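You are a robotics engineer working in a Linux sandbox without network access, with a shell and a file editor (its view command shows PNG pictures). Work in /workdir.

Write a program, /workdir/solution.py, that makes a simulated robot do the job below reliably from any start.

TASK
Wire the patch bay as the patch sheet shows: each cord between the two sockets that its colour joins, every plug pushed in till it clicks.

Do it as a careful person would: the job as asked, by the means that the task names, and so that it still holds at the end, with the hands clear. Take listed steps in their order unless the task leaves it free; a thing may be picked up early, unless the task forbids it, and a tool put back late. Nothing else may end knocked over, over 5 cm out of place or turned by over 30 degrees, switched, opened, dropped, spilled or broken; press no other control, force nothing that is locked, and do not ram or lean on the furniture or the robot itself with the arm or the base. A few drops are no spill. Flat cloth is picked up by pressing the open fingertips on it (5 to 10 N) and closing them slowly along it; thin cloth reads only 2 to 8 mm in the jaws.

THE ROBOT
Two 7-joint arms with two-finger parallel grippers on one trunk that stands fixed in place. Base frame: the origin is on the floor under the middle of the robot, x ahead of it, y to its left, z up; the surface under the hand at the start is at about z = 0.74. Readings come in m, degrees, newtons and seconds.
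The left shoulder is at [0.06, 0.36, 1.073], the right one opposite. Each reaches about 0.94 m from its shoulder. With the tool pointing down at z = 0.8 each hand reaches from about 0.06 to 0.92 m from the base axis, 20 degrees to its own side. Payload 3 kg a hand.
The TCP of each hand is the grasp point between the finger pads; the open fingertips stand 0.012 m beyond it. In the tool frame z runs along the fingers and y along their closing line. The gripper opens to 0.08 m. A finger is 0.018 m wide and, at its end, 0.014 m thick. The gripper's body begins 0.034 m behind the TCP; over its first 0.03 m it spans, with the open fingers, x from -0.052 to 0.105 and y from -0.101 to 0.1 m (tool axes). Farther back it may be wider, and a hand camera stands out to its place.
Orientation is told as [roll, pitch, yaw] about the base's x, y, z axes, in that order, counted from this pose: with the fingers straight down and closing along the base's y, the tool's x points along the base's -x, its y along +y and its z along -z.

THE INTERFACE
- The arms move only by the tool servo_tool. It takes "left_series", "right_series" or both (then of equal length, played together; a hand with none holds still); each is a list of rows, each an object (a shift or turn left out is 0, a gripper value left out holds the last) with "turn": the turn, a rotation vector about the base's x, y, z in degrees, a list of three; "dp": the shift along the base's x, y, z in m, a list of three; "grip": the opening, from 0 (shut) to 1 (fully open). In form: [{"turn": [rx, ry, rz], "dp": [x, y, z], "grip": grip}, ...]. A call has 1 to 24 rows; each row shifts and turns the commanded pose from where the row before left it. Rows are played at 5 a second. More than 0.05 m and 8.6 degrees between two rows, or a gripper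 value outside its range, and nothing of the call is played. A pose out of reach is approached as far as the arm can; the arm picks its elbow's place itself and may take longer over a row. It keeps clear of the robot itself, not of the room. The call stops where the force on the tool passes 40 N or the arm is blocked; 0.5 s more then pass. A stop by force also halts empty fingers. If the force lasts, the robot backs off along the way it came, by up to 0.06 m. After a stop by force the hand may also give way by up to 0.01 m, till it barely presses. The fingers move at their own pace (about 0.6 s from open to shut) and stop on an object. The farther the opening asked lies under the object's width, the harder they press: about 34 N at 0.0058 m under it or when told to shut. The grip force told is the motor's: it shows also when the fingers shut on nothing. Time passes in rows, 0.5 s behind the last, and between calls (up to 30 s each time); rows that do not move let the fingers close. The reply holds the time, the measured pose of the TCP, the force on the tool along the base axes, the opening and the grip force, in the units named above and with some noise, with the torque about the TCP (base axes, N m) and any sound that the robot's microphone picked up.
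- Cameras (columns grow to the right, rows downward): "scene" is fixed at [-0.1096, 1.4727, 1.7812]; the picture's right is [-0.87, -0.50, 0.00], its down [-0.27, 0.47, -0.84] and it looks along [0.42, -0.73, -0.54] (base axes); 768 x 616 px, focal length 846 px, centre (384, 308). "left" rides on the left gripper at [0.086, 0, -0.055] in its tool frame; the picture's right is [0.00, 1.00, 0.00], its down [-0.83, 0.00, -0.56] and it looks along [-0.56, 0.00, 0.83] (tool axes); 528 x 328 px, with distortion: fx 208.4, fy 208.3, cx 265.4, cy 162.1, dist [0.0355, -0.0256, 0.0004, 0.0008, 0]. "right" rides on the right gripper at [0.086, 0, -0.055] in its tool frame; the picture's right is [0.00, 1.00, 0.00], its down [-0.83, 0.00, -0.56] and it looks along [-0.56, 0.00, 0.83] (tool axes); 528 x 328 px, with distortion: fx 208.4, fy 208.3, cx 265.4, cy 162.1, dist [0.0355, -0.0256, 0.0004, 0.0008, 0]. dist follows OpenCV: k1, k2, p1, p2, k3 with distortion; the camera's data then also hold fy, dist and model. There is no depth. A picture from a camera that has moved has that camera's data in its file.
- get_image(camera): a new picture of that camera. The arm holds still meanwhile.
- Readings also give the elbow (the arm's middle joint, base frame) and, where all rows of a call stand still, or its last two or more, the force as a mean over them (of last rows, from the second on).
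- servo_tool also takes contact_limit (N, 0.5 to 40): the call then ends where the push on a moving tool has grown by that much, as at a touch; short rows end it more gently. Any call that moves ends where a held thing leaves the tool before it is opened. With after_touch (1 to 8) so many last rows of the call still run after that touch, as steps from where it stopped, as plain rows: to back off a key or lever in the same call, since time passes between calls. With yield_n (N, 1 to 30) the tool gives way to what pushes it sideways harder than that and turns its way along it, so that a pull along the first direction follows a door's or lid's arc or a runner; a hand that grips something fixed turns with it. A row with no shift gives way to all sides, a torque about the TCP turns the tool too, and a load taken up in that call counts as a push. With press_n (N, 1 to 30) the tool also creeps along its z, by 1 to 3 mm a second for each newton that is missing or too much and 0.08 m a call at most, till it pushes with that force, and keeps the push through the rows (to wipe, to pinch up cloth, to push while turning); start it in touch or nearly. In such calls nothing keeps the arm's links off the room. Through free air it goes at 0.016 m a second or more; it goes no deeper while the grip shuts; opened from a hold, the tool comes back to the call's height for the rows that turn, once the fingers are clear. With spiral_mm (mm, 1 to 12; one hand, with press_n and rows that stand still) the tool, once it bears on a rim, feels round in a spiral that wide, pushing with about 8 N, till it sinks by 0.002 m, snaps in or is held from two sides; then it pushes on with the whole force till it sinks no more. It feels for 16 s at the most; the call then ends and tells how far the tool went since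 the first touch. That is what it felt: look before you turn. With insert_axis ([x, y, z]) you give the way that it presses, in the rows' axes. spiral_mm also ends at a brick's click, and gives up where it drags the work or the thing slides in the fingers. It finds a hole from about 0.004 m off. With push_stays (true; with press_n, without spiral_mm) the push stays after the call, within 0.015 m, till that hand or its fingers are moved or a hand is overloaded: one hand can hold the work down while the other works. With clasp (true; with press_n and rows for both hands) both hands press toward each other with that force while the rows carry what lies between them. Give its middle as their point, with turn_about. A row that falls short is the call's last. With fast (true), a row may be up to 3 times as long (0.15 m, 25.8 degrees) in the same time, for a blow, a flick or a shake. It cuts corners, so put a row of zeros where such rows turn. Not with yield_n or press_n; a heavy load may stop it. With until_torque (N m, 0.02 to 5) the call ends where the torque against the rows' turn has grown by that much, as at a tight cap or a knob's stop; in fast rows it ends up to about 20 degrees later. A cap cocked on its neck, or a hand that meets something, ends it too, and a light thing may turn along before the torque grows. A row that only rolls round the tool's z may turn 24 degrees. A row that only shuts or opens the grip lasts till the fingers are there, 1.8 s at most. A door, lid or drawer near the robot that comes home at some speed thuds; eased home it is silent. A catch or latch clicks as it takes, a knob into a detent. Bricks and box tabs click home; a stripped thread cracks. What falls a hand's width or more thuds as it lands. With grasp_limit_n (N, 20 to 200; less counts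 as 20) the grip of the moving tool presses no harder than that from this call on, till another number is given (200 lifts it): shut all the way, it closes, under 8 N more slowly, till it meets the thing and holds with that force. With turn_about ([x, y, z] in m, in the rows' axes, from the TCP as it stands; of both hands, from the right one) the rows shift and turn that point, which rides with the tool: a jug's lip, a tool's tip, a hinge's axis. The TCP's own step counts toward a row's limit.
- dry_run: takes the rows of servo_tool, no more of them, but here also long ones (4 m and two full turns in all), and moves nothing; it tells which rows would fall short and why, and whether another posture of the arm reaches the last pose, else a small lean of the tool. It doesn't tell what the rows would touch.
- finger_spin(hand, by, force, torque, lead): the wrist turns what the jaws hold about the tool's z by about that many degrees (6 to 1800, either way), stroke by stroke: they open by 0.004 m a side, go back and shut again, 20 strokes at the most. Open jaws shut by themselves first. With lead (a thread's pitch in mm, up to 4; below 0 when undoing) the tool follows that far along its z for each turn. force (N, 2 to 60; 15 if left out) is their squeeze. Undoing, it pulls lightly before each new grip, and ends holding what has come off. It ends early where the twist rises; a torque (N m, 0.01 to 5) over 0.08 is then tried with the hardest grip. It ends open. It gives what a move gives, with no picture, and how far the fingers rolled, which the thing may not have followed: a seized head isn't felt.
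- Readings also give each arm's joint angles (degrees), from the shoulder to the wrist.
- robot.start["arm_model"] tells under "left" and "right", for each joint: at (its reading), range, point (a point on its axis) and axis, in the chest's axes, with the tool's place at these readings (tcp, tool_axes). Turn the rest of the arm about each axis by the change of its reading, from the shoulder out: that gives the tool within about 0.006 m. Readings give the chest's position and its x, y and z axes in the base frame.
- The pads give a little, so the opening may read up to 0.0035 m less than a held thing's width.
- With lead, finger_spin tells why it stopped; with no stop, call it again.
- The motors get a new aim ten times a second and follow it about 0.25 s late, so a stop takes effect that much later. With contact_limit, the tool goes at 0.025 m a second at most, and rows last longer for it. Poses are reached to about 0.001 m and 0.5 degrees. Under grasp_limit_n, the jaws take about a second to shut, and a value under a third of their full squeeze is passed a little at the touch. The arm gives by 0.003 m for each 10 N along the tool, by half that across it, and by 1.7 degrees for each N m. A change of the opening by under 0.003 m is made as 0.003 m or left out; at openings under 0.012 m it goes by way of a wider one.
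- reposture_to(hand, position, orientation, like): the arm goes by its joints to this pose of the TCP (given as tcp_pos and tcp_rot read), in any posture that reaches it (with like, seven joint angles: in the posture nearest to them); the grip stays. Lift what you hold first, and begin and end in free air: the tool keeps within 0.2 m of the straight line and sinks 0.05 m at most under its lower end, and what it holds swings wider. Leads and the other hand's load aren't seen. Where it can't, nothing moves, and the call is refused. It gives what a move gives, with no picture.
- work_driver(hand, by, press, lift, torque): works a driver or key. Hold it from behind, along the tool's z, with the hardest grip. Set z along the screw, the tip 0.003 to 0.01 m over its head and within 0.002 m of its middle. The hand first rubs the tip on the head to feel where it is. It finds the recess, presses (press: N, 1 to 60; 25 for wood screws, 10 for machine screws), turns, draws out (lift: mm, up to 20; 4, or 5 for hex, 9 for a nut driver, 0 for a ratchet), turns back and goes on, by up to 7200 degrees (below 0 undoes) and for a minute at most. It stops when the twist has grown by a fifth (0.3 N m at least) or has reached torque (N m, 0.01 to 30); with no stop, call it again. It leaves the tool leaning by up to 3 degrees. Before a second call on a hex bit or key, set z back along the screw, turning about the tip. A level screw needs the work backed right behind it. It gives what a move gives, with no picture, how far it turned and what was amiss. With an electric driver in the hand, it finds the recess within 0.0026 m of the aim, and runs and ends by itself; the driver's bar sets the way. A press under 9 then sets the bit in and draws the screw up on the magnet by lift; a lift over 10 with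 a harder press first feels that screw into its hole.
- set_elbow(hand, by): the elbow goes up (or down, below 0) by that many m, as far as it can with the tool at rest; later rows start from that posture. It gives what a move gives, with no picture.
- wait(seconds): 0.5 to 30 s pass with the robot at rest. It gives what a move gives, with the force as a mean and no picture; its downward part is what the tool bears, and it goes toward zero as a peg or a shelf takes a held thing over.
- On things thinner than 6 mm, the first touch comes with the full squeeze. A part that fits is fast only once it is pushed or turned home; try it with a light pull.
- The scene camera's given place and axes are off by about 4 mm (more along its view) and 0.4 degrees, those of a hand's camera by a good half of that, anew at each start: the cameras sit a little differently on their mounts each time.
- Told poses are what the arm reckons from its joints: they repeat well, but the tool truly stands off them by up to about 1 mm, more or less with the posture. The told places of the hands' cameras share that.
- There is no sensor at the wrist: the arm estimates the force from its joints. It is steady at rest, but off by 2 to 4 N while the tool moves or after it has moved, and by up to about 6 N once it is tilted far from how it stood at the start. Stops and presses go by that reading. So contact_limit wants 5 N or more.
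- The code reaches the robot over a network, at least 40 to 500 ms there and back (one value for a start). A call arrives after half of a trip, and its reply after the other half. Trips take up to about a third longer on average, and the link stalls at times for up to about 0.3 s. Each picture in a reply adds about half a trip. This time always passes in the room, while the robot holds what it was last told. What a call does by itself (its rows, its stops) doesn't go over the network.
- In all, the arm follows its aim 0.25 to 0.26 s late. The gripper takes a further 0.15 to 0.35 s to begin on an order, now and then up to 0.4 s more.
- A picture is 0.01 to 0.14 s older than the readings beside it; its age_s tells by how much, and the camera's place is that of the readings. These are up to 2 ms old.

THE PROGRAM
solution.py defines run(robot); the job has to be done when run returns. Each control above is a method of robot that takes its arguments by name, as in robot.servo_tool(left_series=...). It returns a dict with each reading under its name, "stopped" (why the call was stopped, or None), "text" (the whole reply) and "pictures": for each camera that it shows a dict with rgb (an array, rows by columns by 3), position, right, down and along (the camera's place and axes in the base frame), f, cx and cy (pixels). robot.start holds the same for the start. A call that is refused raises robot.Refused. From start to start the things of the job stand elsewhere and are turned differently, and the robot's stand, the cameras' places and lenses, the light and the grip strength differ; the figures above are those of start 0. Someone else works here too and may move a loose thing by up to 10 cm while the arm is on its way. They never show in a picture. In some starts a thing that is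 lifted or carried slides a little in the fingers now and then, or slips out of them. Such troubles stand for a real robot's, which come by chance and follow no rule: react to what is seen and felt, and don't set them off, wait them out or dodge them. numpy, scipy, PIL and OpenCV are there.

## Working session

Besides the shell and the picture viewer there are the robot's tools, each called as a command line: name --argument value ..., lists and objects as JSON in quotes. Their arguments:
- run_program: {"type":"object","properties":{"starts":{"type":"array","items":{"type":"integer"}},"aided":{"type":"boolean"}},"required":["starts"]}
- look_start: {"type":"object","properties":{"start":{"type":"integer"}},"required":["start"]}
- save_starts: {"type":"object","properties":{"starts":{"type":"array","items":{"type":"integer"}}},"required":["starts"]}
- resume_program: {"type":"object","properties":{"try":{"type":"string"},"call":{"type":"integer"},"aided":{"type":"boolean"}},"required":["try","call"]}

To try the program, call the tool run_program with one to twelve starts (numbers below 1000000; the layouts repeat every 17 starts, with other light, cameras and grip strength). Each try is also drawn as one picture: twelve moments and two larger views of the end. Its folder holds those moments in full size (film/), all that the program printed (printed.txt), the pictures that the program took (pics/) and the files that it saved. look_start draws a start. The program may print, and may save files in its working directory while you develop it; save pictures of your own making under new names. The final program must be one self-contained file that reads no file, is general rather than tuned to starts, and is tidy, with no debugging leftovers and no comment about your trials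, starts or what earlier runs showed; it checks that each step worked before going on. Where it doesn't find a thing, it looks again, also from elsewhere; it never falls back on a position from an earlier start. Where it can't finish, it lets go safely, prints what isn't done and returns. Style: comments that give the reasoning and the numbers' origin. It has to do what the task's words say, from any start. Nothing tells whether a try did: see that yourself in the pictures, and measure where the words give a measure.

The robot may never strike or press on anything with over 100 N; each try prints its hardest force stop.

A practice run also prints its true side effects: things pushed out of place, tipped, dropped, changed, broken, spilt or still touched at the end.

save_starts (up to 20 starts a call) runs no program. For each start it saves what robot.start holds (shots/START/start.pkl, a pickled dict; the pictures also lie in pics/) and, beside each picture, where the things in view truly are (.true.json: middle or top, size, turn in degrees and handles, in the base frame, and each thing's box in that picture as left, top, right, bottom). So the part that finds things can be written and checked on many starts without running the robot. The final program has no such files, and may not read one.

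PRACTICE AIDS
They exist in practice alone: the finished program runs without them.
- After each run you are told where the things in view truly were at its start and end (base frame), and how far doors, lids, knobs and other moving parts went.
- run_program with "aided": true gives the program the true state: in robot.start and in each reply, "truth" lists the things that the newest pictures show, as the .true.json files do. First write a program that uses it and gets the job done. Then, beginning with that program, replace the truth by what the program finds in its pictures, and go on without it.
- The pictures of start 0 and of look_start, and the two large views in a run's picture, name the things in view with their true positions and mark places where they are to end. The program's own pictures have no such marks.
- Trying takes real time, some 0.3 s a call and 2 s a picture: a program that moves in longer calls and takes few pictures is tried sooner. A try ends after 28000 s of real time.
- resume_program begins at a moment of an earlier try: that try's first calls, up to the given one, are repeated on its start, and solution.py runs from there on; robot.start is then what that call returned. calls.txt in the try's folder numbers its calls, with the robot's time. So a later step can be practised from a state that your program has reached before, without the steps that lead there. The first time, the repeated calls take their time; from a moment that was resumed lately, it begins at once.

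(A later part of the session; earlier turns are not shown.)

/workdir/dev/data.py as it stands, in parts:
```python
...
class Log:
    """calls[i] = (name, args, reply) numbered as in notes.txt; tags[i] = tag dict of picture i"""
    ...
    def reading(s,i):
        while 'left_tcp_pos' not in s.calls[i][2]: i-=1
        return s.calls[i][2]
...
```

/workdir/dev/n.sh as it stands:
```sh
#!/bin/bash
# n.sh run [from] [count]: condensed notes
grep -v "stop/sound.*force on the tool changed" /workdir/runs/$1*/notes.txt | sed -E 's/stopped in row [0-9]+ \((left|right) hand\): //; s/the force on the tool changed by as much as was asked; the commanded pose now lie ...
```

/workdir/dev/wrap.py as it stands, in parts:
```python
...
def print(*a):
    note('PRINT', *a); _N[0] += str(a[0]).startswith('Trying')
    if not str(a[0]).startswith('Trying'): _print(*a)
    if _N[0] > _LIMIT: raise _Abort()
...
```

```bash
cd /workdir && bash dev/n.sh 016_start0 0 80 "XXX"
```

```text
#30 t49 pick green (.866, .86) [.448 .229 .747] right [146.9 -24.0 0] -66 .028 1.93
#34 t60 close .819 [-.021 .336 0] .494
#38 t66 grip .013
#39 t66   true taken [1.2 -.200 -1.0] 90 90
#45 t84   is [-.040 .016 .003] 27
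#47 t86   is [-.040 .016 .003] 27
#47 t86 hanging (([-43.7 15.4 11.2], [.382 .249 -.889], .825))
#47 t86   true far [1.0 .100 -.500] 27 27
#47 t86 take left [58.7 35.1 -21.9] -58 .016 2.13
#51 t95   true round [1.0 -.200 .700] 27 27
#52 t97 grip .013
#53 t97   true taken [-6.2 0 -2.8] 26 27
#53 t97 plan green (0, 3) left 90 -58 False 1.3 .04
#58 t107   true hover [-6.3 -.500 -3.6] 1 0
#60 t110 peck 0 .011 (2, -1.6, 5.3)
#61 t114 press 24 SANK [-.000 -.001 -.018 -.800 -1.7 -1.1] snap
#66 t128 plan green (1, 5) right 165 -66.1 False 1.2 .04
#70 t132   true hover [1.3 -.700 -.900] 1 0
#72 t136 peck 0 .012 (-2.1, -1.9, 7.6)
#73 t149 press 24 SANK [-.001 -.001 -.003 -5.5 .300 -7.7] None
#76 t154 grip .013
#77 t154   true taken [4.6 .200 -.900] 1 1
#78 t160 press 26 SANK [-.000 0 -.008 -.800 .700 0] snap
#87 t176 examine (((0, 3), (.825, .002)), ((1, 5), (.645, .003)))
#93 t186 pick blue (.813, .81) [.485 -.097 .747] right [22.6 20.0 0] 70 .028 6.4
#95 t191 close .75 [.463 -.198 0] .235
#98 t195 grip .013
#99 t195   true taken [1.5 0 0] 90 90
#105 t211   is [.022 -.011 -.018] 12
#107 t213   is [.022 -.011 -.018] 12
#107 t213 hanging (([23.8 -11.4 -9.0], [-.141 .096 -.985], .727))
#107 t213   true far [1.1 .200 -.400] 12 10
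#107 t213 take left [-174.7 50.9 -11.9] -58 .020 1.43
#110 t221   true round [1.1 .600 .100] 12 10
#111 t223 grip .013
#112 t223   true taken [-.400 .200 -3.4] 9 10
#123 t252   is [-.000 -.054 .116] 9
#125 t255   is [.010 -.008 .117] 20
#125 t255 hanging ()
#125 t255 PRINT Trying again: the hanging blue plug was not seen.
#132 t275   is [.021 -.017 .115] 15
#134 t278   is [.022 -.015 .114] 15
#134 t278 hanging ()
#134 t278 PRINT Trying again: the hanging blue plug was not seen.
#142 t299   is [.017 .006 .112] 17
#144 t301   is [.025 .002 .112] 15
#144 t301 hanging ()
#144 t301 PRINT Trying again: the hanging blue plug was not seen.
#152 t323   is [.000 -.022 .111] 15
#154 t326   is [.001 -.022 .112] 16
#154 t326 hanging ()
#154 t326 PRINT Trying again: the hanging blue plug was not seen.
#162 t346   is [.016 -.011 .112] 16
#164 t348   is [.018 -.010 .112] 16
#164 t348 hanging ()
#164 t348 PRINT Trying again: the hanging blue plug was not seen.
#164 t348 real 790 s
```

```bash
cd /workdir && bash dev/n.sh 016_start11 0 150 " is \[|far|round|close|grip"; echo; bash dev/n.sh 016_start13 0 150 " is \[|far|round|close|grip"
```

```text
#30 t48 pick green (.748, .715) [.584 .237 .747] left [-175.3 -32.0 0] -58 .028 4.08
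#37 t62   true taken [2.8 .100 -.900] 90 90
#46 t86 hanging (([-8.5 8.0 -13.3], [-.023 .049 -.998], .768))
#46 t86 take right [159.6 65.9 -5.9] -68 .023 .876
#51 t96   true taken [-1.1 -.400 .400] 4 3
#51 t96 plan green (0, 3) left 67.5 -58 False 1.33 .04
#56 t106   true hover [3.0 -.800 -.500] 1 0
#58 t110 peck 0 .014 (-3.8, 1.2, 8.9)
#59 t118 press 24 SANK [.000 0 -.012 .400 1.1 -1.2] snap
#64 t129 plan green (1, 5) right 165 -68 False 1.58 .04
#68 t134   true hover [-1.2 .800 .200] 3 0
#70 t137 peck 0 .010 (-3.3, -2.8, 5)
#71 t142 press 24 SANK [-.000 0 -.012 .800 .300 1.0] snap
#81 t159 examine (((0, 3), (.781, .001)), ((1, 5), (.646, .004)))
#86 t165 pick blue (.837, .818) [.458 -.279 .749] left [-210.8 -8.6 0] -74 .028 3.73
#96 t184   true taken [3.0 .200 1.4] 90 84
#106 t208 hanging (([-5.0 9.0 -18.7], [-.144 -.171 -.974], .808))
#106 t208 take right [-99.8 47.4 -12.3] -58 .019 1.23
#112 t222   true taken [-3.7 -.100 .200] 13 13
#112 t222 plan blue (0, 4) right -67.5 -58 False 2.29 .12
#117 t235   true hover [-3.3 1.5 1.6] 1 0
#120 t240 peck 0 .011 (1.2, -2.1, 4.3)
#121 t250 press 24 SANK [.001 0 -.016 -1.8 1.0 -2.9] snap
#125 t259 plan blue (1, 1) left -165 -73.8 False 1.59 .08
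#129 t264   true hover [3.9 -.200 .900] 10 0
#131 t267 peck 0 .031 (-.2, 2.6, 1.6)
#134 t271 peck .004 .027 (0, 1.9, 1.7)
#136 t274 peck -.004 .030 (-.5, 1.8, 1)
#140 t279 peck .008 .026 (.1, 1.3, 2.3)
#142 t282 peck -.008 .029 (-.1, 2.6, .8)
#144 t286 peck .012 .024 (-.8, 2.7, 1.9)
#145 t297 press 9 SANK [.000 .002 -.007 2.0 -.200 1.6] None
#146 t302 press 24 SANK [-.000 0 -.028 -.600 -1.1 -.400] None
#150 t308 PRINT Trying again: the left hand missed the blue plug.
#153 t318   stop/sound None thud
#154 t320 plan blue (0, 4) right -60 -46 False .912 .14
#158 t330   true taken [.200 -.200 .100] 1 0
#159 t333   stop/sound None pop
#160 t335   stop/sound the force on the tool passed its limit at 53 N (the readings are from after the stop) None
#160 t335 short right [.634 -.209 .860 -63.0 37.8 -3.1] [.639 -.215 1.1 -70.0 20.0 0] (-13.3, 36, 21.7, 104, 24, 62, 53.3)
#160 t335 PRINT Trying again: the right hand did not arrive (the force on the tool passed its limit at 53 N (the readings are from after the stop)).
#167 t353 hanging (([6.9 -3.9 -7.1], [-.076 -.232 -.969], .641))
#167 t353 take left [-139.1 46.5 13.7] -58 .020 1.14
#172 t362   true taken [3.2 .400 -5.2] 15 14
#172 t362 plan blue (0, 4) right -60 -46 False .912 .14
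#177 t372   true hover [.700 0 .200] 0 0
#179 t376 peck 0 .012 (.9, -.8, 4.9)
#180 t385 press 24 SANK [.002 0 -.012 -1.0 1.1 -3.2] snap
#184 t394 plan blue (1, 1) left -158 -58 False 1.31 .1
#188 t399   true hover [3.4 -.100 -8.0] 8 0
#192 t404 peck 0 .029 (-.9, 2.7, 1.7)
#195 t407 peck .004 .028 (-1.7, 2.2, 1.3)
#198 t411 peck -.004 .028 (-.4, 2, .6)
#200 t414 peck .008 .028 (0, 1.9, 2.2)
#202 t418 peck -.008 .027 (-1.2, 1.7, 1.6)
#206 t423 peck .012 .027 (0, 2.1, 1.6)
#210 t428 peck -.012 .025 (-1.6, 2.5, 1.4)
#210 t428 PRINT Trying again: the blue plug did not find its socket.
#217 t444 plan blue (0, 4) right -60 -46 False .912 .14
#222 t455   true taken [-.200 .100 -1.0] 1 0
#223 t459   stop/sound None pop
#224 t462   stop/sound the force on the tool passed its limit at 53 N (the readings are from after the stop) None
#224 t462 short right [.629 -.196 .861 -62.6 37.3 -2.8] [.639 -.215 1.1 -70.0 20.0 0] (9.2, 33.2, -2.4, 104, 38.4, 66.3, 45.3)
#224 t462 PRINT Trying again: the right hand did not arrive (the force on the tool passed its limit at 53 N (the readings are from after the stop)).
#225 t466   stop/sound None pop, thud, thud
#231 t480 hanging (([-16.0 -19.6 -.896], [.227 .113 -.967], .796))
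#231 t480 take left [-173.7 72.2 -9.5] -58 .022 .845
#236 t490   true taken [-.400 0 2.2] 17 15
#236 t490 plan blue (0, 4) right -60 -46 False .912 .14
#241 t501   true hover [.600 -.100 -.800] 1 0
#244 t505 peck 0 .011 (.3, -2.1, 6.6)
#245 t509 press 24 SANK [-.000 0 -.012 .600 .400 .500] snap
#249 t518 plan blue (1, 1) left -158 -58 False 1.31 .1
#253 t523   true hover [-1.3 -.100 1.8] 2 0
#257 t527 peck 0 .027 (-1.7, .7, 2.7)
#259 t531 peck .004 .011 (.1, 1.4, 5.4)
#260 t540 press 24 SANK [.002 .001 -.013 .100 .500 .100] snap
#270 t558 examine (((0, 4), (.664, 0)), ((1, 1), (.533, .001)))
#276 t567 pick white (.849, .819) [.521 .437 .747] left [-166.3 -24.0 0] -66 .028 4.01
#283 t580   true taken [3.4 -.100 -.300] 90 90
#292 t603 hanging (([-10.8 -2.9 -14.3], [-.052 -.001 -.998], .739))
#292 t603 take right [-51.2 59.0 10.4] -58 .023 1.12
#298 t614   true taken [2.4 .300 3.7] 7 6
#298 t614 plan white (0, 5) right -75 -58 False 1.33 .08
#303 t626   true hover [1.9 1.0 3.9] 1 0
#307 t631 peck 0 .013 (-.9, -4.3, -.2)
#308 t641 press 24 SANK [.002 -.001 -.012 -1.0 1.0000 -2.7] snap
#312 t650 plan white (1, 7) left -165 -66 False .907 .04
#316 t654   true hover [4.2 -.200 -.900] 1 0
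#318 t657 peck 0 .032 (-1.3, .8, 2.5)
#320 t660 peck .004 .032 (-1.2, 2, 2.8)
#322 t663 peck -.004 .018 (-1.6, 1.1, -3.2)
#323 t670 press 9 SANK [-.004 0 -.004 2.3 1.4 1.9] None
#324 t680 press 24 SANK [.002 -.001 -.012 .200 2.7 -1.0000] snap
#333 t697 examine (((0, 5), (.298, -.003)), ((1, 7), (.601, .01)))
#338 t703 pick yellow (.793, .785) [.392 -.427 .747] right [189.8 -16.0 0] -74 .028 3.4
#354 t740 hanging (([3.4 -10.7 -15.2], [-.037 -.018 -.999], .763))
#354 t740 take left [93.5 59.0 4.1] -58 .019 1.32
#360 t754 plan yellow (0, 1) left 67.5 -58 True 1.37 .08
#362 t759   stop/sound the held thing left the tool None
#362 t759 short left [.556 .124 1.1 68.5 20.0 -.100] [.639 .140 .853 67.5 58.0 0] (-77.6, -10.9, 93.7, 118, 33.5, 67.7, 69.7)
#362 t759 PRINT Trying again: the left hand did not arrive (the held thing left the tool).
#362 t759 real 1724 s

#29 t44 pick green (.872, .867) [.406 .281 .747] right [160.3 -16.0 0] -74 .028 2.74
#37 t58   true taken [-.100 -.500 -.200] 90 90
#45 t79 hanging (([-45.7 37.8 7.4], [.198 .032 -.979], .396))
#45 t79 PRINT Trying again: the hanging green plug was not seen.
#54 t99 hanging (([-15.2 36.8 2.0], [.324 -.128 -.937], .708))
#54 t99 take left [12.9 42.8 -21.9] -58 .022 1.71
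#60 t109   true taken [-10.2 -.300 -.300] 22 21
#60 t109 plan green (0, 3) left 90 -58 False 1.34 .04
#65 t118   true hover [-10.1 .300 .200] 1 0
#68 t122 peck 0 .010 (-.6, .4, 3)
#69 t126 press 24 SANK [-.000 0 -.019 -1.3 -1.1 -1.7] snap
#74 t136 plan green (1, 5) right 165 -73.7 False 1.17 .04
#78 t141   true hover [-.300 -.300 -.600] 1 0
#80 t144 peck 0 .011 (0, 3.8, 11.4)
#81 t154 press 24 SANK [-.000 0 -.012 -6.1 .500 -5.0] snap
#90 t170 examine (((0, 3), (.704, .001)), ((1, 5), (.626, .003)))
#96 t179 pick blue (.787, .727) [.501 -.066 .747] left [-15.0 -20.0 0] 110 .028 10.2
#105 t195   true taken [1.2 -.100 0] 90 90
#113 t215 hanging (([-1.7 -6.2 -6.7], [.217 .036 -.975], .73))
#113 t215 take right [-44.0 51.8 19.5] -58 .016 1.63
#119 t227   true taken [-.300 .400 2.3] 13 13
#133 t259 hanging (([25.2 -.104 -7.0], [-.110 -.196 -.974], .617))
#133 t259 take left [-156.3 40.1 12.2] -50 .018 1.29
#138 t268   true taken [-4.8 -.100 -2.1] 14 13
#138 t268 plan blue (0, 4) right -60 -58 False 1.41 .12
#143 t278   true hover [-.900 .300 1.9] 4 0
#146 t281 peck 0 .011 (.5, .4, 7.3)
#147 t292 press 24 SANK [.000 -.003 -.012 2.6 -1.1 3.1] snap
#152 t305 plan blue (1, 1) left -150 -50 False 1.83 .14
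#156 t310   true hover [-5.1 .400 -1.9] 1 0
#158 t313 peck 0 .010 (-1.7, 2.9, 4.2)
#159 t318 press 24 SANK [-.000 0 -.015 1.3 -.100 1.8] snap
#169 t334 examine (((0, 4), (.741, .001)), ((1, 1), (.55, .002)))
#174 t339 pick white (.821, .79) [.566 .628 .747] left [-183.1 -24.0 0] -66 .028 2.59
#183 t353   true taken [4.3 .700 -.100] 90 90
#192 t375 hanging (([-14.0 -5.1 -15.5], [-.035 .001 -.999], .759))
#192 t375 take right [-52.4 50.7 10.0] -50 .020 1.16
#199 t387   true taken [-.000 .800 4.1] 8 7
#199 t387 plan white (0, 5) right -75 -50 False .292 .08
#200 t390   stop/sound the held thing left the tool thud
#200 t390 short left [.405 .189 1.1 -203.5 13.1 -.100] [.420 .199 1.1 -200.0 20.0 0] (-111, 47.4, 142, 153, -36.3, 58.9, -149)
#200 t390 PRINT Trying again: the left hand did not arrive (the held thing left the tool).
#210 t411 hanging (([-14.1 -2.3 -16.6], [.007 .038 -.999], .712))
#210 t411 take right [-57.5 59.6 2.9] -58 .018 .627
#216 t423   true taken [2.3 -.100 3.1] 2 2
#216 t423 plan white (0, 5) right -75 -58 False 1.34 .08
#221 t433   true hover [2.2 -.500 4.0] 1 0
#223 t435 peck 0 .031 (1.4, .6, 2.6)
#225 t439 peck .004 .013 (2.8, 1.4, 1.6)
#226 t447 press 24 SANK [-.001 0 -.011 2.6 .900 2.4] snap
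#231 t458 plan white (1, 7) left -158 -65.7 False 1.26 .04
#235 t462   true hover [5.7 -.200 -.700] 2 0
#237 t466 peck 0 .016 (-1.3, 1.8, 0)
#238 t483 press 9 None [-.002 0 -.002 5.4 .600 3.9] None
#239 t492 press 24 SANK [.003 0 -.010 -3.3 .900 -6.6] snap
#249 t515 examine (((0, 5), (.317, .002)), ((1, 7), (.609, .01)))
#255 t524 pick yellow (.742, .741) [.382 -.246 .747] right [216.8 -24.0 0] -66 .028 2.12
#260 t537   stop/sound the force on the tool passed its limit at 40 N (the readings are from after the stop) None
#260 t537 down [-.000 0 0 -.095 0 .100]
#270 t558 hanging (([-12.4 -9.9 -18.1], [-.079 -.003 -.996], .664))
#270 t558 take left [80.3 51.1 6.9] -50 .016 1.17
#276 t569 plan yellow (0, 1) left 97.5 -50 False 2.07 .1
#281 t580   true hover [-3.1 .400 .500] 1 0
#285 t584 peck 0 .024 (1.8, .9, .7)
#286 t588 press 9 SANK [.000 0 -.017 0 0 .800] None
#287 t598 press 24 SANK [-.000 0 -.010 -1.5 -.400 -1.3] snap
#291 t607 plan yellow (1, 0) right 180 -66 False 1.13 .1
#298 t616 peck 0 .016 (1.8, 3.8, .9)
#299 t624 press 9 SANK [-.000 -.001 -.006 -3.9 0 -2.7] None
#300 t635 press 24 SANK [.000 0 -.010 1.3 2.0 .800] snap
#309 t650 examine (((0, 1), (.407, 0)), ((1, 0), (.52, .002)))
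#314 t655 pick red (.762, .733) [.637 .528 .749] left [-181.6 -24.1 0] -58 .028 2.19
#321 t667   true taken [6.8 .500 .100] 90 85
#330 t691 hanging (([-2.3 -15.4 -15.3], [-.013 -.039 -.999], .6))
#330 t691 take right [170.8 67.7 6.3] -68 .023 .756
#337 t704 PRINT Trying again: the right hand missed the red plug.
#348 t732 hanging (([9.7 13.1 -21.9], [.025 .048 -.998], .726))
#348 t732 take right [157.2 68.5 -8.4] -68 .020 .839
#353 t742   true taken [-.000 .100 .900] 4 3
#353 t742 plan red (0, 0) left 97.5 -58 False 2.93 .1
#358 t753   true hover [6.7 .300 .500] 7 0
#360 t755 peck 0 .035 (2.5, 0, .5)
#362 t758 peck .004 .032 (2.8, .1, .4)
#365 t761 peck -.004 .034 (2.3, -.3, .3)
#367 t764 peck .008 .031 (1.3, -.4, -.4)
#369 t766 peck -.008 .026 (1.9, -.3, .7)
#372 t770 peck .012 .031 (1.6, .2, .8)
#375 t774 peck -.012 .027 (2.2, .3, 1.9)
#375 t774 PRINT Trying again: the red plug did not find its socket.
#391 t809 hanging (([-10.4 8.6 -15.6], [-.207 -.029 -.977], .665))
#391 t809 take left [63.8 65.4 3.8] -58 .019 1.18
#398 t821   true taken [-1.1 0 1.8] 9 8
#398 t821 plan red (0, 0) left 97.5 -58 True 3.69 .1
#403 t831   true hover [-1.1 -.400 1.8] 1 0
#407 t836 peck 0 .027 (.6, -.5, 0)
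#409 t839 peck .004 .011 (2.5, -2.3, 5.7)
#413 t844   true taken [-3.1 1.0 .400] 2 0
#414 t853 press 24 SANK [-.001 -.001 -.012 -.900 -.500 -1.2] snap
#418 t862 plan red (1, 2) right 188 -68 False 1.46 .1
#422 t867   true hover [.200 -.300 .800] 1 0
#424 t870 peck 0 .015 (1.1, 4.7, -1.5)
#425 t873 press 24 SANK [-.001 0 -.016 1.0000 1.5 1.4] snap
#435 t890 examine (((0, 0), (.307, 0)), ((1, 2), (.605, .003)))
#440 t894 pick orange (.872, .777) [.315 .165 .747] right [86.8 -32.0 0] -58 .028 7.89
#448 t908   true taken [3.8 -.700 -1.0] 90 90
#457 t929 hanging (([-5.2 -8.6 -15.2], [-.101 .037 -.994], .757))
#457 t929 take left [-172.1 62.7 -7.8] -68 .025 .933
#462 t939   true taken [.100 -.200 0] 6 6
#462 t939 plan orange (0, 7) right -67.5 -58 False .321 .08
#467 t948   true hover [3.5 .300 -.100] 3 0
#470 t952 peck 0 .014 (2.5, 2, 2)
#471 t962 press 24 SANK [.000 -.001 -.011 3.1 1.9 1.9] snap
#476 t974 plan orange (1, 4) left -180 -68 False 2.93 .1
#480 t978   true hover [-.100 .900 -.200] 1 0
#484 t983 peck 0 .012 (-1.4, 3.3, 7.9)
#485 t990 press 24 SANK [-.002 .001 -.002 6.0 .800 5.2] None
#489 t995   true taken [.600 .200 -.400] 1 0
#490 t1002 press 26 SANK [.000 .002 0 1.9 -.600 1.7] None
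#491 t1011 press 30 SANK [-.000 -.002 -.010 -2.6 .200 -3.0] snap
#500 t1022 short left [.450 .188 .997 -153.9 26.7 5.6] [.360 .550 1.1 0 0 0] (116, 26, -95.3, 128, -163, -32.7, 37.9)
#500 t1022 PRINT Trying again: the left hand did not arrive (out of reach).
#500 t1022 real 2576 s
```

View /workdir/runs/016_start0/film.png

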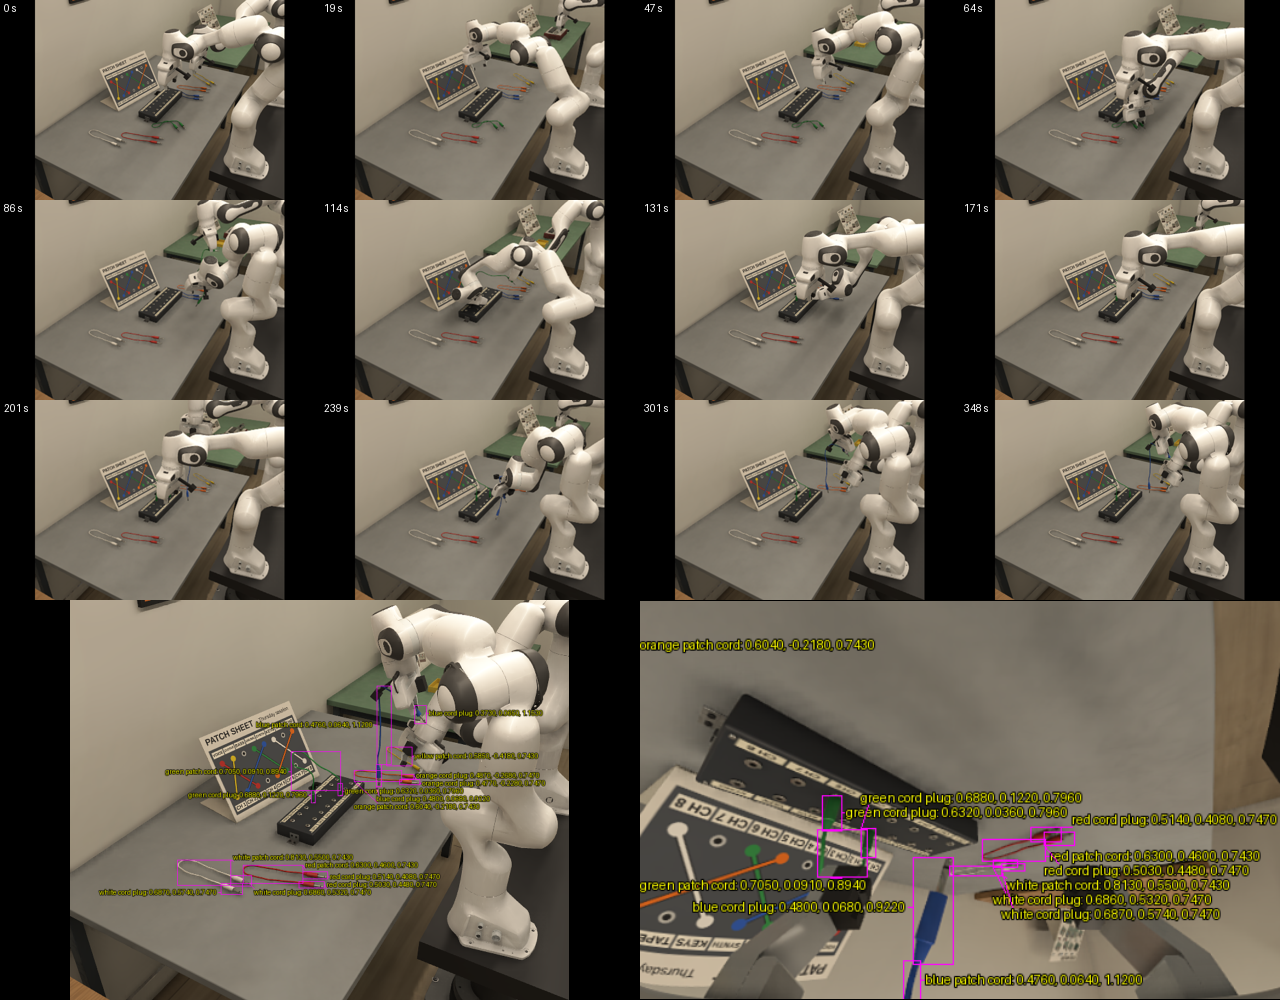

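```bash
cd /workdir && cat dev/lv.py dev/data.py; ls runs/016_start3/film | head -20; sed -n 205,245p runs/016_start3/calls.txt | cut -c1-150
```

```text
# lv.py run i,j,k|a-b cols [scale]
from data import *
L=Log(sys.argv[1]); idx=[]
for t in sys.argv[2].split(','):
    idx+=L.pics(*map(int,t.split('-'))) if '-' in t else [min(L.pics(),key=lambda i:abs(i-int(t)+0.1))]
k=float(sys.argv[4]) if len(sys.argv)>4 else 1; ims=[]
for i in idx:
    c,p=L.pic(i); im=p['rgb']
    if c=='scene':
        q=(np.array([float(os.environ.get("X",0.62)),L.reading(i)['left_tcp_pos'][1]*0+float(os.environ.get('Y',0)),float(os.environ.get("Z",0.85))])-p['position']); u=p['cx']+p['f']*q@p['right']/(q@p['along']); v=p['cy']+p['f']*q@p['down']/(q@p['along'])
        z=p['f']/(q@p['along'])*0.75/528
        im=cv2.warpAffine(im,np.array([[z,0,u-264*z],[0,z,v-164*z]]),(528,328),flags=cv2.WARP_INVERSE_MAP|cv2.INTER_CUBIC)
    im=np.clip(im*(135/np.percentile(im,60)),0,255).astype(np.uint8) if np.percentile(im,60)<110 and np.percentile(im,60)>60 else im
    im=cv2.resize(im,None,fx=k,fy=k,interpolation=cv2.INTER_CUBIC if k>1 else cv2.INTER_AREA)
    cv2.putText(im,f"{i} {c} {L.tags.get(i,{}).get('tag','')}",(5,18),0,0.6,(255,255,0),2); ims.append(im)
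save('m',tile(ims,int(sys.argv[3])))
import pickle,glob,os,sys
import numpy as np, cv2
np.set_printoptions(precision=4,suppress=True,linewidth=170)
def source(upto='99'):
    g={}
    exec(compile(''.join(open(f).read() for f in sorted(glob.glob('/workdir/src/*.py')) if os.path.basename(f)[:2]<=upto),'sol','exec'),g); return g
from scipy.spatial.transform import Rotation
def survey(s,G):
    d=glob.glob(f'/workdir/runs/00[67]_start{s}')[0]; out=[]
    st=pickle.load(open(f'/workdir/shots/{s}/start.pkl','rb'))
    for f in sorted(glob.glob(d+'/shot*.pkl')):
        p=pickle.load(open(f,'rb')); h=p['cam']
        v0=G['View'](st['pictures'][h],h,st,np.zeros(6)); v=G['View'](p,h,st,np.zeros(6))
        T=v.axes.T@v0.axes@v0.tool; t=v.place+v.axes.T@v0.axes@(v0.tcp-v0.place)
        rd={h+'_tcp_pos':t,h+'_tcp_rot':Rotation.from_matrix(T@G['FINGERS_DOWN']).as_euler('xyz',degrees=True),h+'_gripper_width':0.08}
        v=G['View'](p,h,rd,np.zeros(6)); v.tag=p['tag']; v.truth=p['read']['truth']; out.append(v)
    return out
def save(name,rgb): cv2.imwrite('/workdir/v/'+name+'.png',np.clip(rgb,0,255).astype(np.uint8)[:,:,::-1])
def tile(ims,cols):
    ims=list(ims)
    while len(ims)%cols: ims.append(np.zeros_like(ims[0]))
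    return np.vstack([np.hstack(ims[i:i+cols]) for i in range(0,len(ims),cols)])
class Log:
    """calls[i] = (name, args, reply) numbered as in notes.txt; tags[i] = tag dict of picture i"""
    def __init__(s,run):
        s.dir=glob.glob(f'/workdir/runs/{run}*')[0]; s.calls=[]; s.tags={}
        with open(s.dir+'/log.pkl','rb') as f:
            while True:
                try: c=pickle.load(f)
                except Exception: break
                if c[0]=='tag': s.tags[len(s.calls)-1]=c[1]
                else: s.calls.append(c)
    def pic(s,i):
        c,p=next(iter(s.calls[i][2]['pictures'].items())); return c,dict(p,rgb=cv2.imdecode(p['rgb'],1))
    def pics(s,a=1,b=10**6): return [i for i in range(max(a,1),min(b+1,len(s.calls))) if s.calls[i][0]=='get_image']
    def reading(s,i):
        while 'left_tcp_pos' not in s.calls[i][2]: i-=1
        return s.calls[i][2]
    def view(s,i,G,mounts=None):
        c,p=s.pic(i); return G['View'](p,c,s.reading(i),mounts[c] if mounts else np.zeros(6))
    def job(s,G):
        """replay the survey"""
        class Fake:
            start=s.calls[0][2]; Refused=KeyError; n=0
            def __getattr__(f,name):
                def call(**k):
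                    f.n+=1; nm,a,r=s.calls[f.n]
                    assert nm==name,(f.n,nm,name)
                    return dict(r,pictures={c:dict(p,rgb=cv2.imdecode(p['rgb'],1)) for c,p in r['pictures'].items()})
                return call
            def tag(f,*a): pass
        j=G['Job'](Fake()); j.survey(); return j
00_0s.png
01_50s.png
02_100s.png
03_164s.png
04_230s.png
05_339s.png
06_484s.png
07_572s.png
08_664s.png
09_792s.png
10_907s.png
11_1035s.png
205 398.9 s get_image
206 404.6 s servo_tool
207 405.5 s servo_tool
208 407.7 s servo_tool
209 407.8 s get_image
210 409.4 s servo_tool
211 409.5 s get_image
212 412.7 s servo_tool
213 417.0 s servo_tool
214 417.1 s get_image
215 419.1 s servo_tool
216 419.1 s get_image
217 419.9 s servo_tool
218 420.7 s servo_tool
219 421.6 s servo_tool
220 423.6 s servo_tool
221 424.7 s servo_tool
222 425.5 s servo_tool
223 427.5 s servo_tool
224 429.0 s servo_tool
225 429.7 s servo_tool
226 430.5 s servo_tool
227 432.2 s servo_tool
228 433.6 s servo_tool
229 434.3 s servo_tool
230 436.2 s servo_tool
231 437.7 s servo_tool
232 438.5 s servo_tool
233 440.9 s servo_tool
234 444.6 s servo_tool
235 445.7 s servo_tool
236 448.3 s servo_tool
237 450.2 s servo_tool
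238 453.0 s servo_tool
239 455.0 s reposture_to
240 458.1 s servo_tool
241 458.1 s get_image
242 459.8 s servo_tool
243 459.8 s get_image
244 460.6 s servo_tool
245 463.0 s servo_tool
```

```bash
cd /workdir && X=0.68 Y=-0.1 python dev/lv.py 016_start3 203-260 3 0.9
```

```text
(no output)
```

View /workdir/v/m.png

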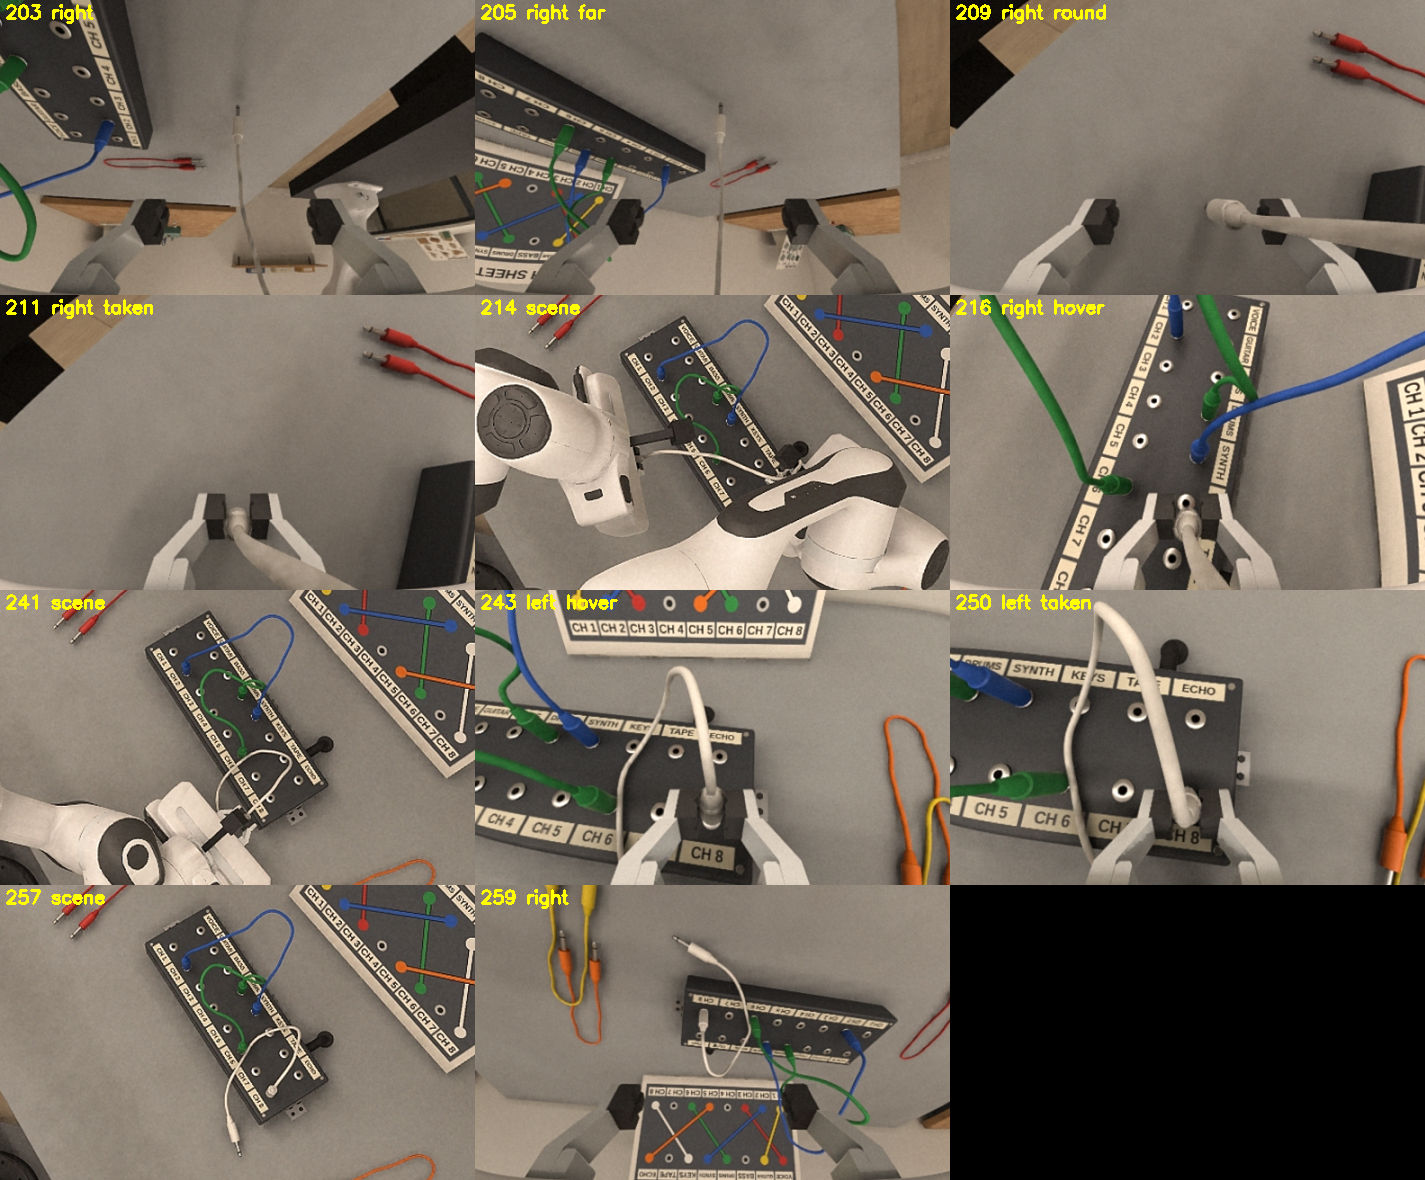

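```bash
cd /workdir && cat > dev/t1.py <<'E'
# t1.py run colour a b : truth of the plug next to the moving hand
from data import *
L=Log(sys.argv[1]); col=sys.argv[2]; hand=sys.argv[5]
for i in range(int(sys.argv[3]),int(sys.argv[4])+1):
    n,k,r=L.calls[i]
    rd=L.reading(i); p=np.array(rd[hand+'_tcp_pos'])
    t=[(np.array(t['centre']),t.get('tilt')) for t in r.get('truth',[]) if t['name']==col+' cord plug' and np.linalg.norm(t['centre']-p)<.06]
    print(i,n[:5],'cl' if 'contact_limit' in k else k.get('press_n',''),p,np.round(rd[hand+'_tcp_rot'],1),t,rd[hand+'_wrist_force'],rd[hand+'_gripper_width'])
E
python dev/t1.py 016_start3 red 359 376 left; python dev/t1.py 016_start3 red 403 410 left;  X=0.7 Y=0.05 python dev/lv.py 016_start3 335-404 4 0.7
```

```text
359 get_i  [0.7417 0.1091 0.8539] [ 0.8 57.9 68.2] [(array([0.739, 0.101, 0.832]), 1)] [-1.1, 1.9, -0.3] 0.0131
360 servo  [0.7425 0.1083 0.852 ] [ 0.  58.5 67.6] [(array([0.739, 0.1  , 0.83 ]), 1)] [-1.3, 1.2, -1.4] 0.0131
361 servo cl [0.7418 0.1088 0.843 ] [ 0.  58.5 67.6] [(array([0.738, 0.1  , 0.822]), 0)] [-0.8, 0.4, -1.1] 0.0131
362 servo  [0.7441 0.1119 0.8519] [-0.2 58.  67.4] [(array([0.741, 0.104, 0.83 ]), 1)] [-2.6, 0.4, -0.2] 0.0131
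363 servo cl [0.7442 0.1119 0.846 ] [ 0.  58.2 67.5] [(array([0.741, 0.103, 0.825]), 1)] [-1.6, -0.3, 0.3] 0.0131
364 servo  [0.7405 0.1061 0.8515] [ 0.  58.2 67.5] [(array([0.737, 0.098, 0.83 ]), 1)] [-2.4, 0.6, -0.2] 0.0131
365 servo  [0.7409 0.1042 0.8515] [ 0.  58.2 67.5] [(array([0.737, 0.096, 0.83 ]), 1)] [-1.9, 0.3, 0.2] 0.0131
366 servo  [0.7409 0.1042 0.8515] [ 0.  58.2 67.5] [(array([0.737, 0.096, 0.83 ]), 1)] [-1.9, 0.4, 0.2] 0.0131
367 servo cl [0.7403 0.105  0.846 ] [ 0.3 58.3 67.7] [(array([0.737, 0.097, 0.825]), 1)] [-1.9, 0.0, 1.3] 0.0131
368 servo  [0.7454 0.1157 0.8516] [-0.6 58.5 66.9] [(array([0.742, 0.107, 0.83 ]), 1)] [-2.9, -0.4, -1.1] 0.0131
369 servo cl [0.7454 0.1157 0.8455] [-0.6 58.4 66.9] [(array([0.742, 0.107, 0.824]), 1)] [-1.7, 1.7, 0.2] 0.0131
370 servo  [0.739  0.1015 0.8518] [ 0.3 58.3 67.7] [(array([0.736, 0.093, 0.831]), 1)] [0.1, 2.2, -0.6] 0.0131
371 servo cl [0.7397 0.102  0.8459] [ 0.4 58.3 67.7] [(array([0.736, 0.094, 0.825]), 1)] [-1.8, 1.1, -0.8] 0.0131
372 servo  [0.7463 0.1197 0.8514] [ 0.3 58.3 67.7] [(array([0.743, 0.112, 0.83 ]), 1)] [-3.8, -0.3, -0.6] 0.0131
373 servo cl [0.7467 0.1192 0.8427] [-0.6 58.4 67.4] [(array([0.743, 0.111, 0.822]), 1)] [-1.9, 0.3, 0.9] 0.0131
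374 servo  [0.7369 0.0981 0.8515] [ 0.4 58.3 67.7] [(array([0.734, 0.09 , 0.83 ]), 1)] [-1.5, 1.3, -0.2] 0.0131
375 servo  [0.7381 0.0977 0.8515] [ 0.3 58.3 67.7] [(array([0.735, 0.09 , 0.83 ]), 1)] [-1.9, 1.2, 0.2] 0.0131
376 servo cl [0.7384 0.0975 0.8425] [ 0.4 58.3 67.7] [(array([0.735, 0.09 , 0.822]), 1)] [-2.2, 1.4, -0.1] 0.0131
403 get_i  [0.7398 0.1043 0.8543] [ 0.4 57.8 67.9] [(array([0.739, 0.101, 0.832]), 1)] [-2.3, 1.2, -0.2] 0.0133
404 servo  [0.7409 0.1041 0.8517] [-0.2 58.4 67. ] [(array([0.74 , 0.101, 0.829]), 1)] [-1.5, 1.0, -0.3] 0.0133
405 servo  [0.7393 0.1038 0.8515] [-0.3 57.7 67.4] [(array([0.738, 0.101, 0.829]), 1)] [-1.8, 0.2, -1.1] 0.0133
406 servo  [0.7405 0.1039 0.8523] [-0.1 58.2 67.5] [(array([0.739, 0.1  , 0.83 ]), 1)] [-1.2, -0.3, -1.8] 0.0133
407 servo cl [0.7403 0.1045 0.8339] [ 0.3 58.1 67.8] [(array([0.739, 0.101, 0.811]), 1)] [-1.4, 0.1, -1.9] 0.0133
408 servo 9 [0.738  0.104  0.8286] [-1.4 58.3 66. ] [(array([0.737, 0.101, 0.806]), 2)] [-1.0, 0.1, -1.3] 0.0133
409 servo 24 [0.7404 0.1041 0.8172] [ 2.8 59.  69.4] [(array([0.739, 0.101, 0.796]), 2)] [-4.3, 0.9, 0.5] 0.0133
410 servo  [0.7407 0.1045 0.8165] [ 2.8 59.  69.4] [(array([0.738, 0.101, 0.796]), 1)] [-2.4, -0.3, -0.3] 0.0213
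```

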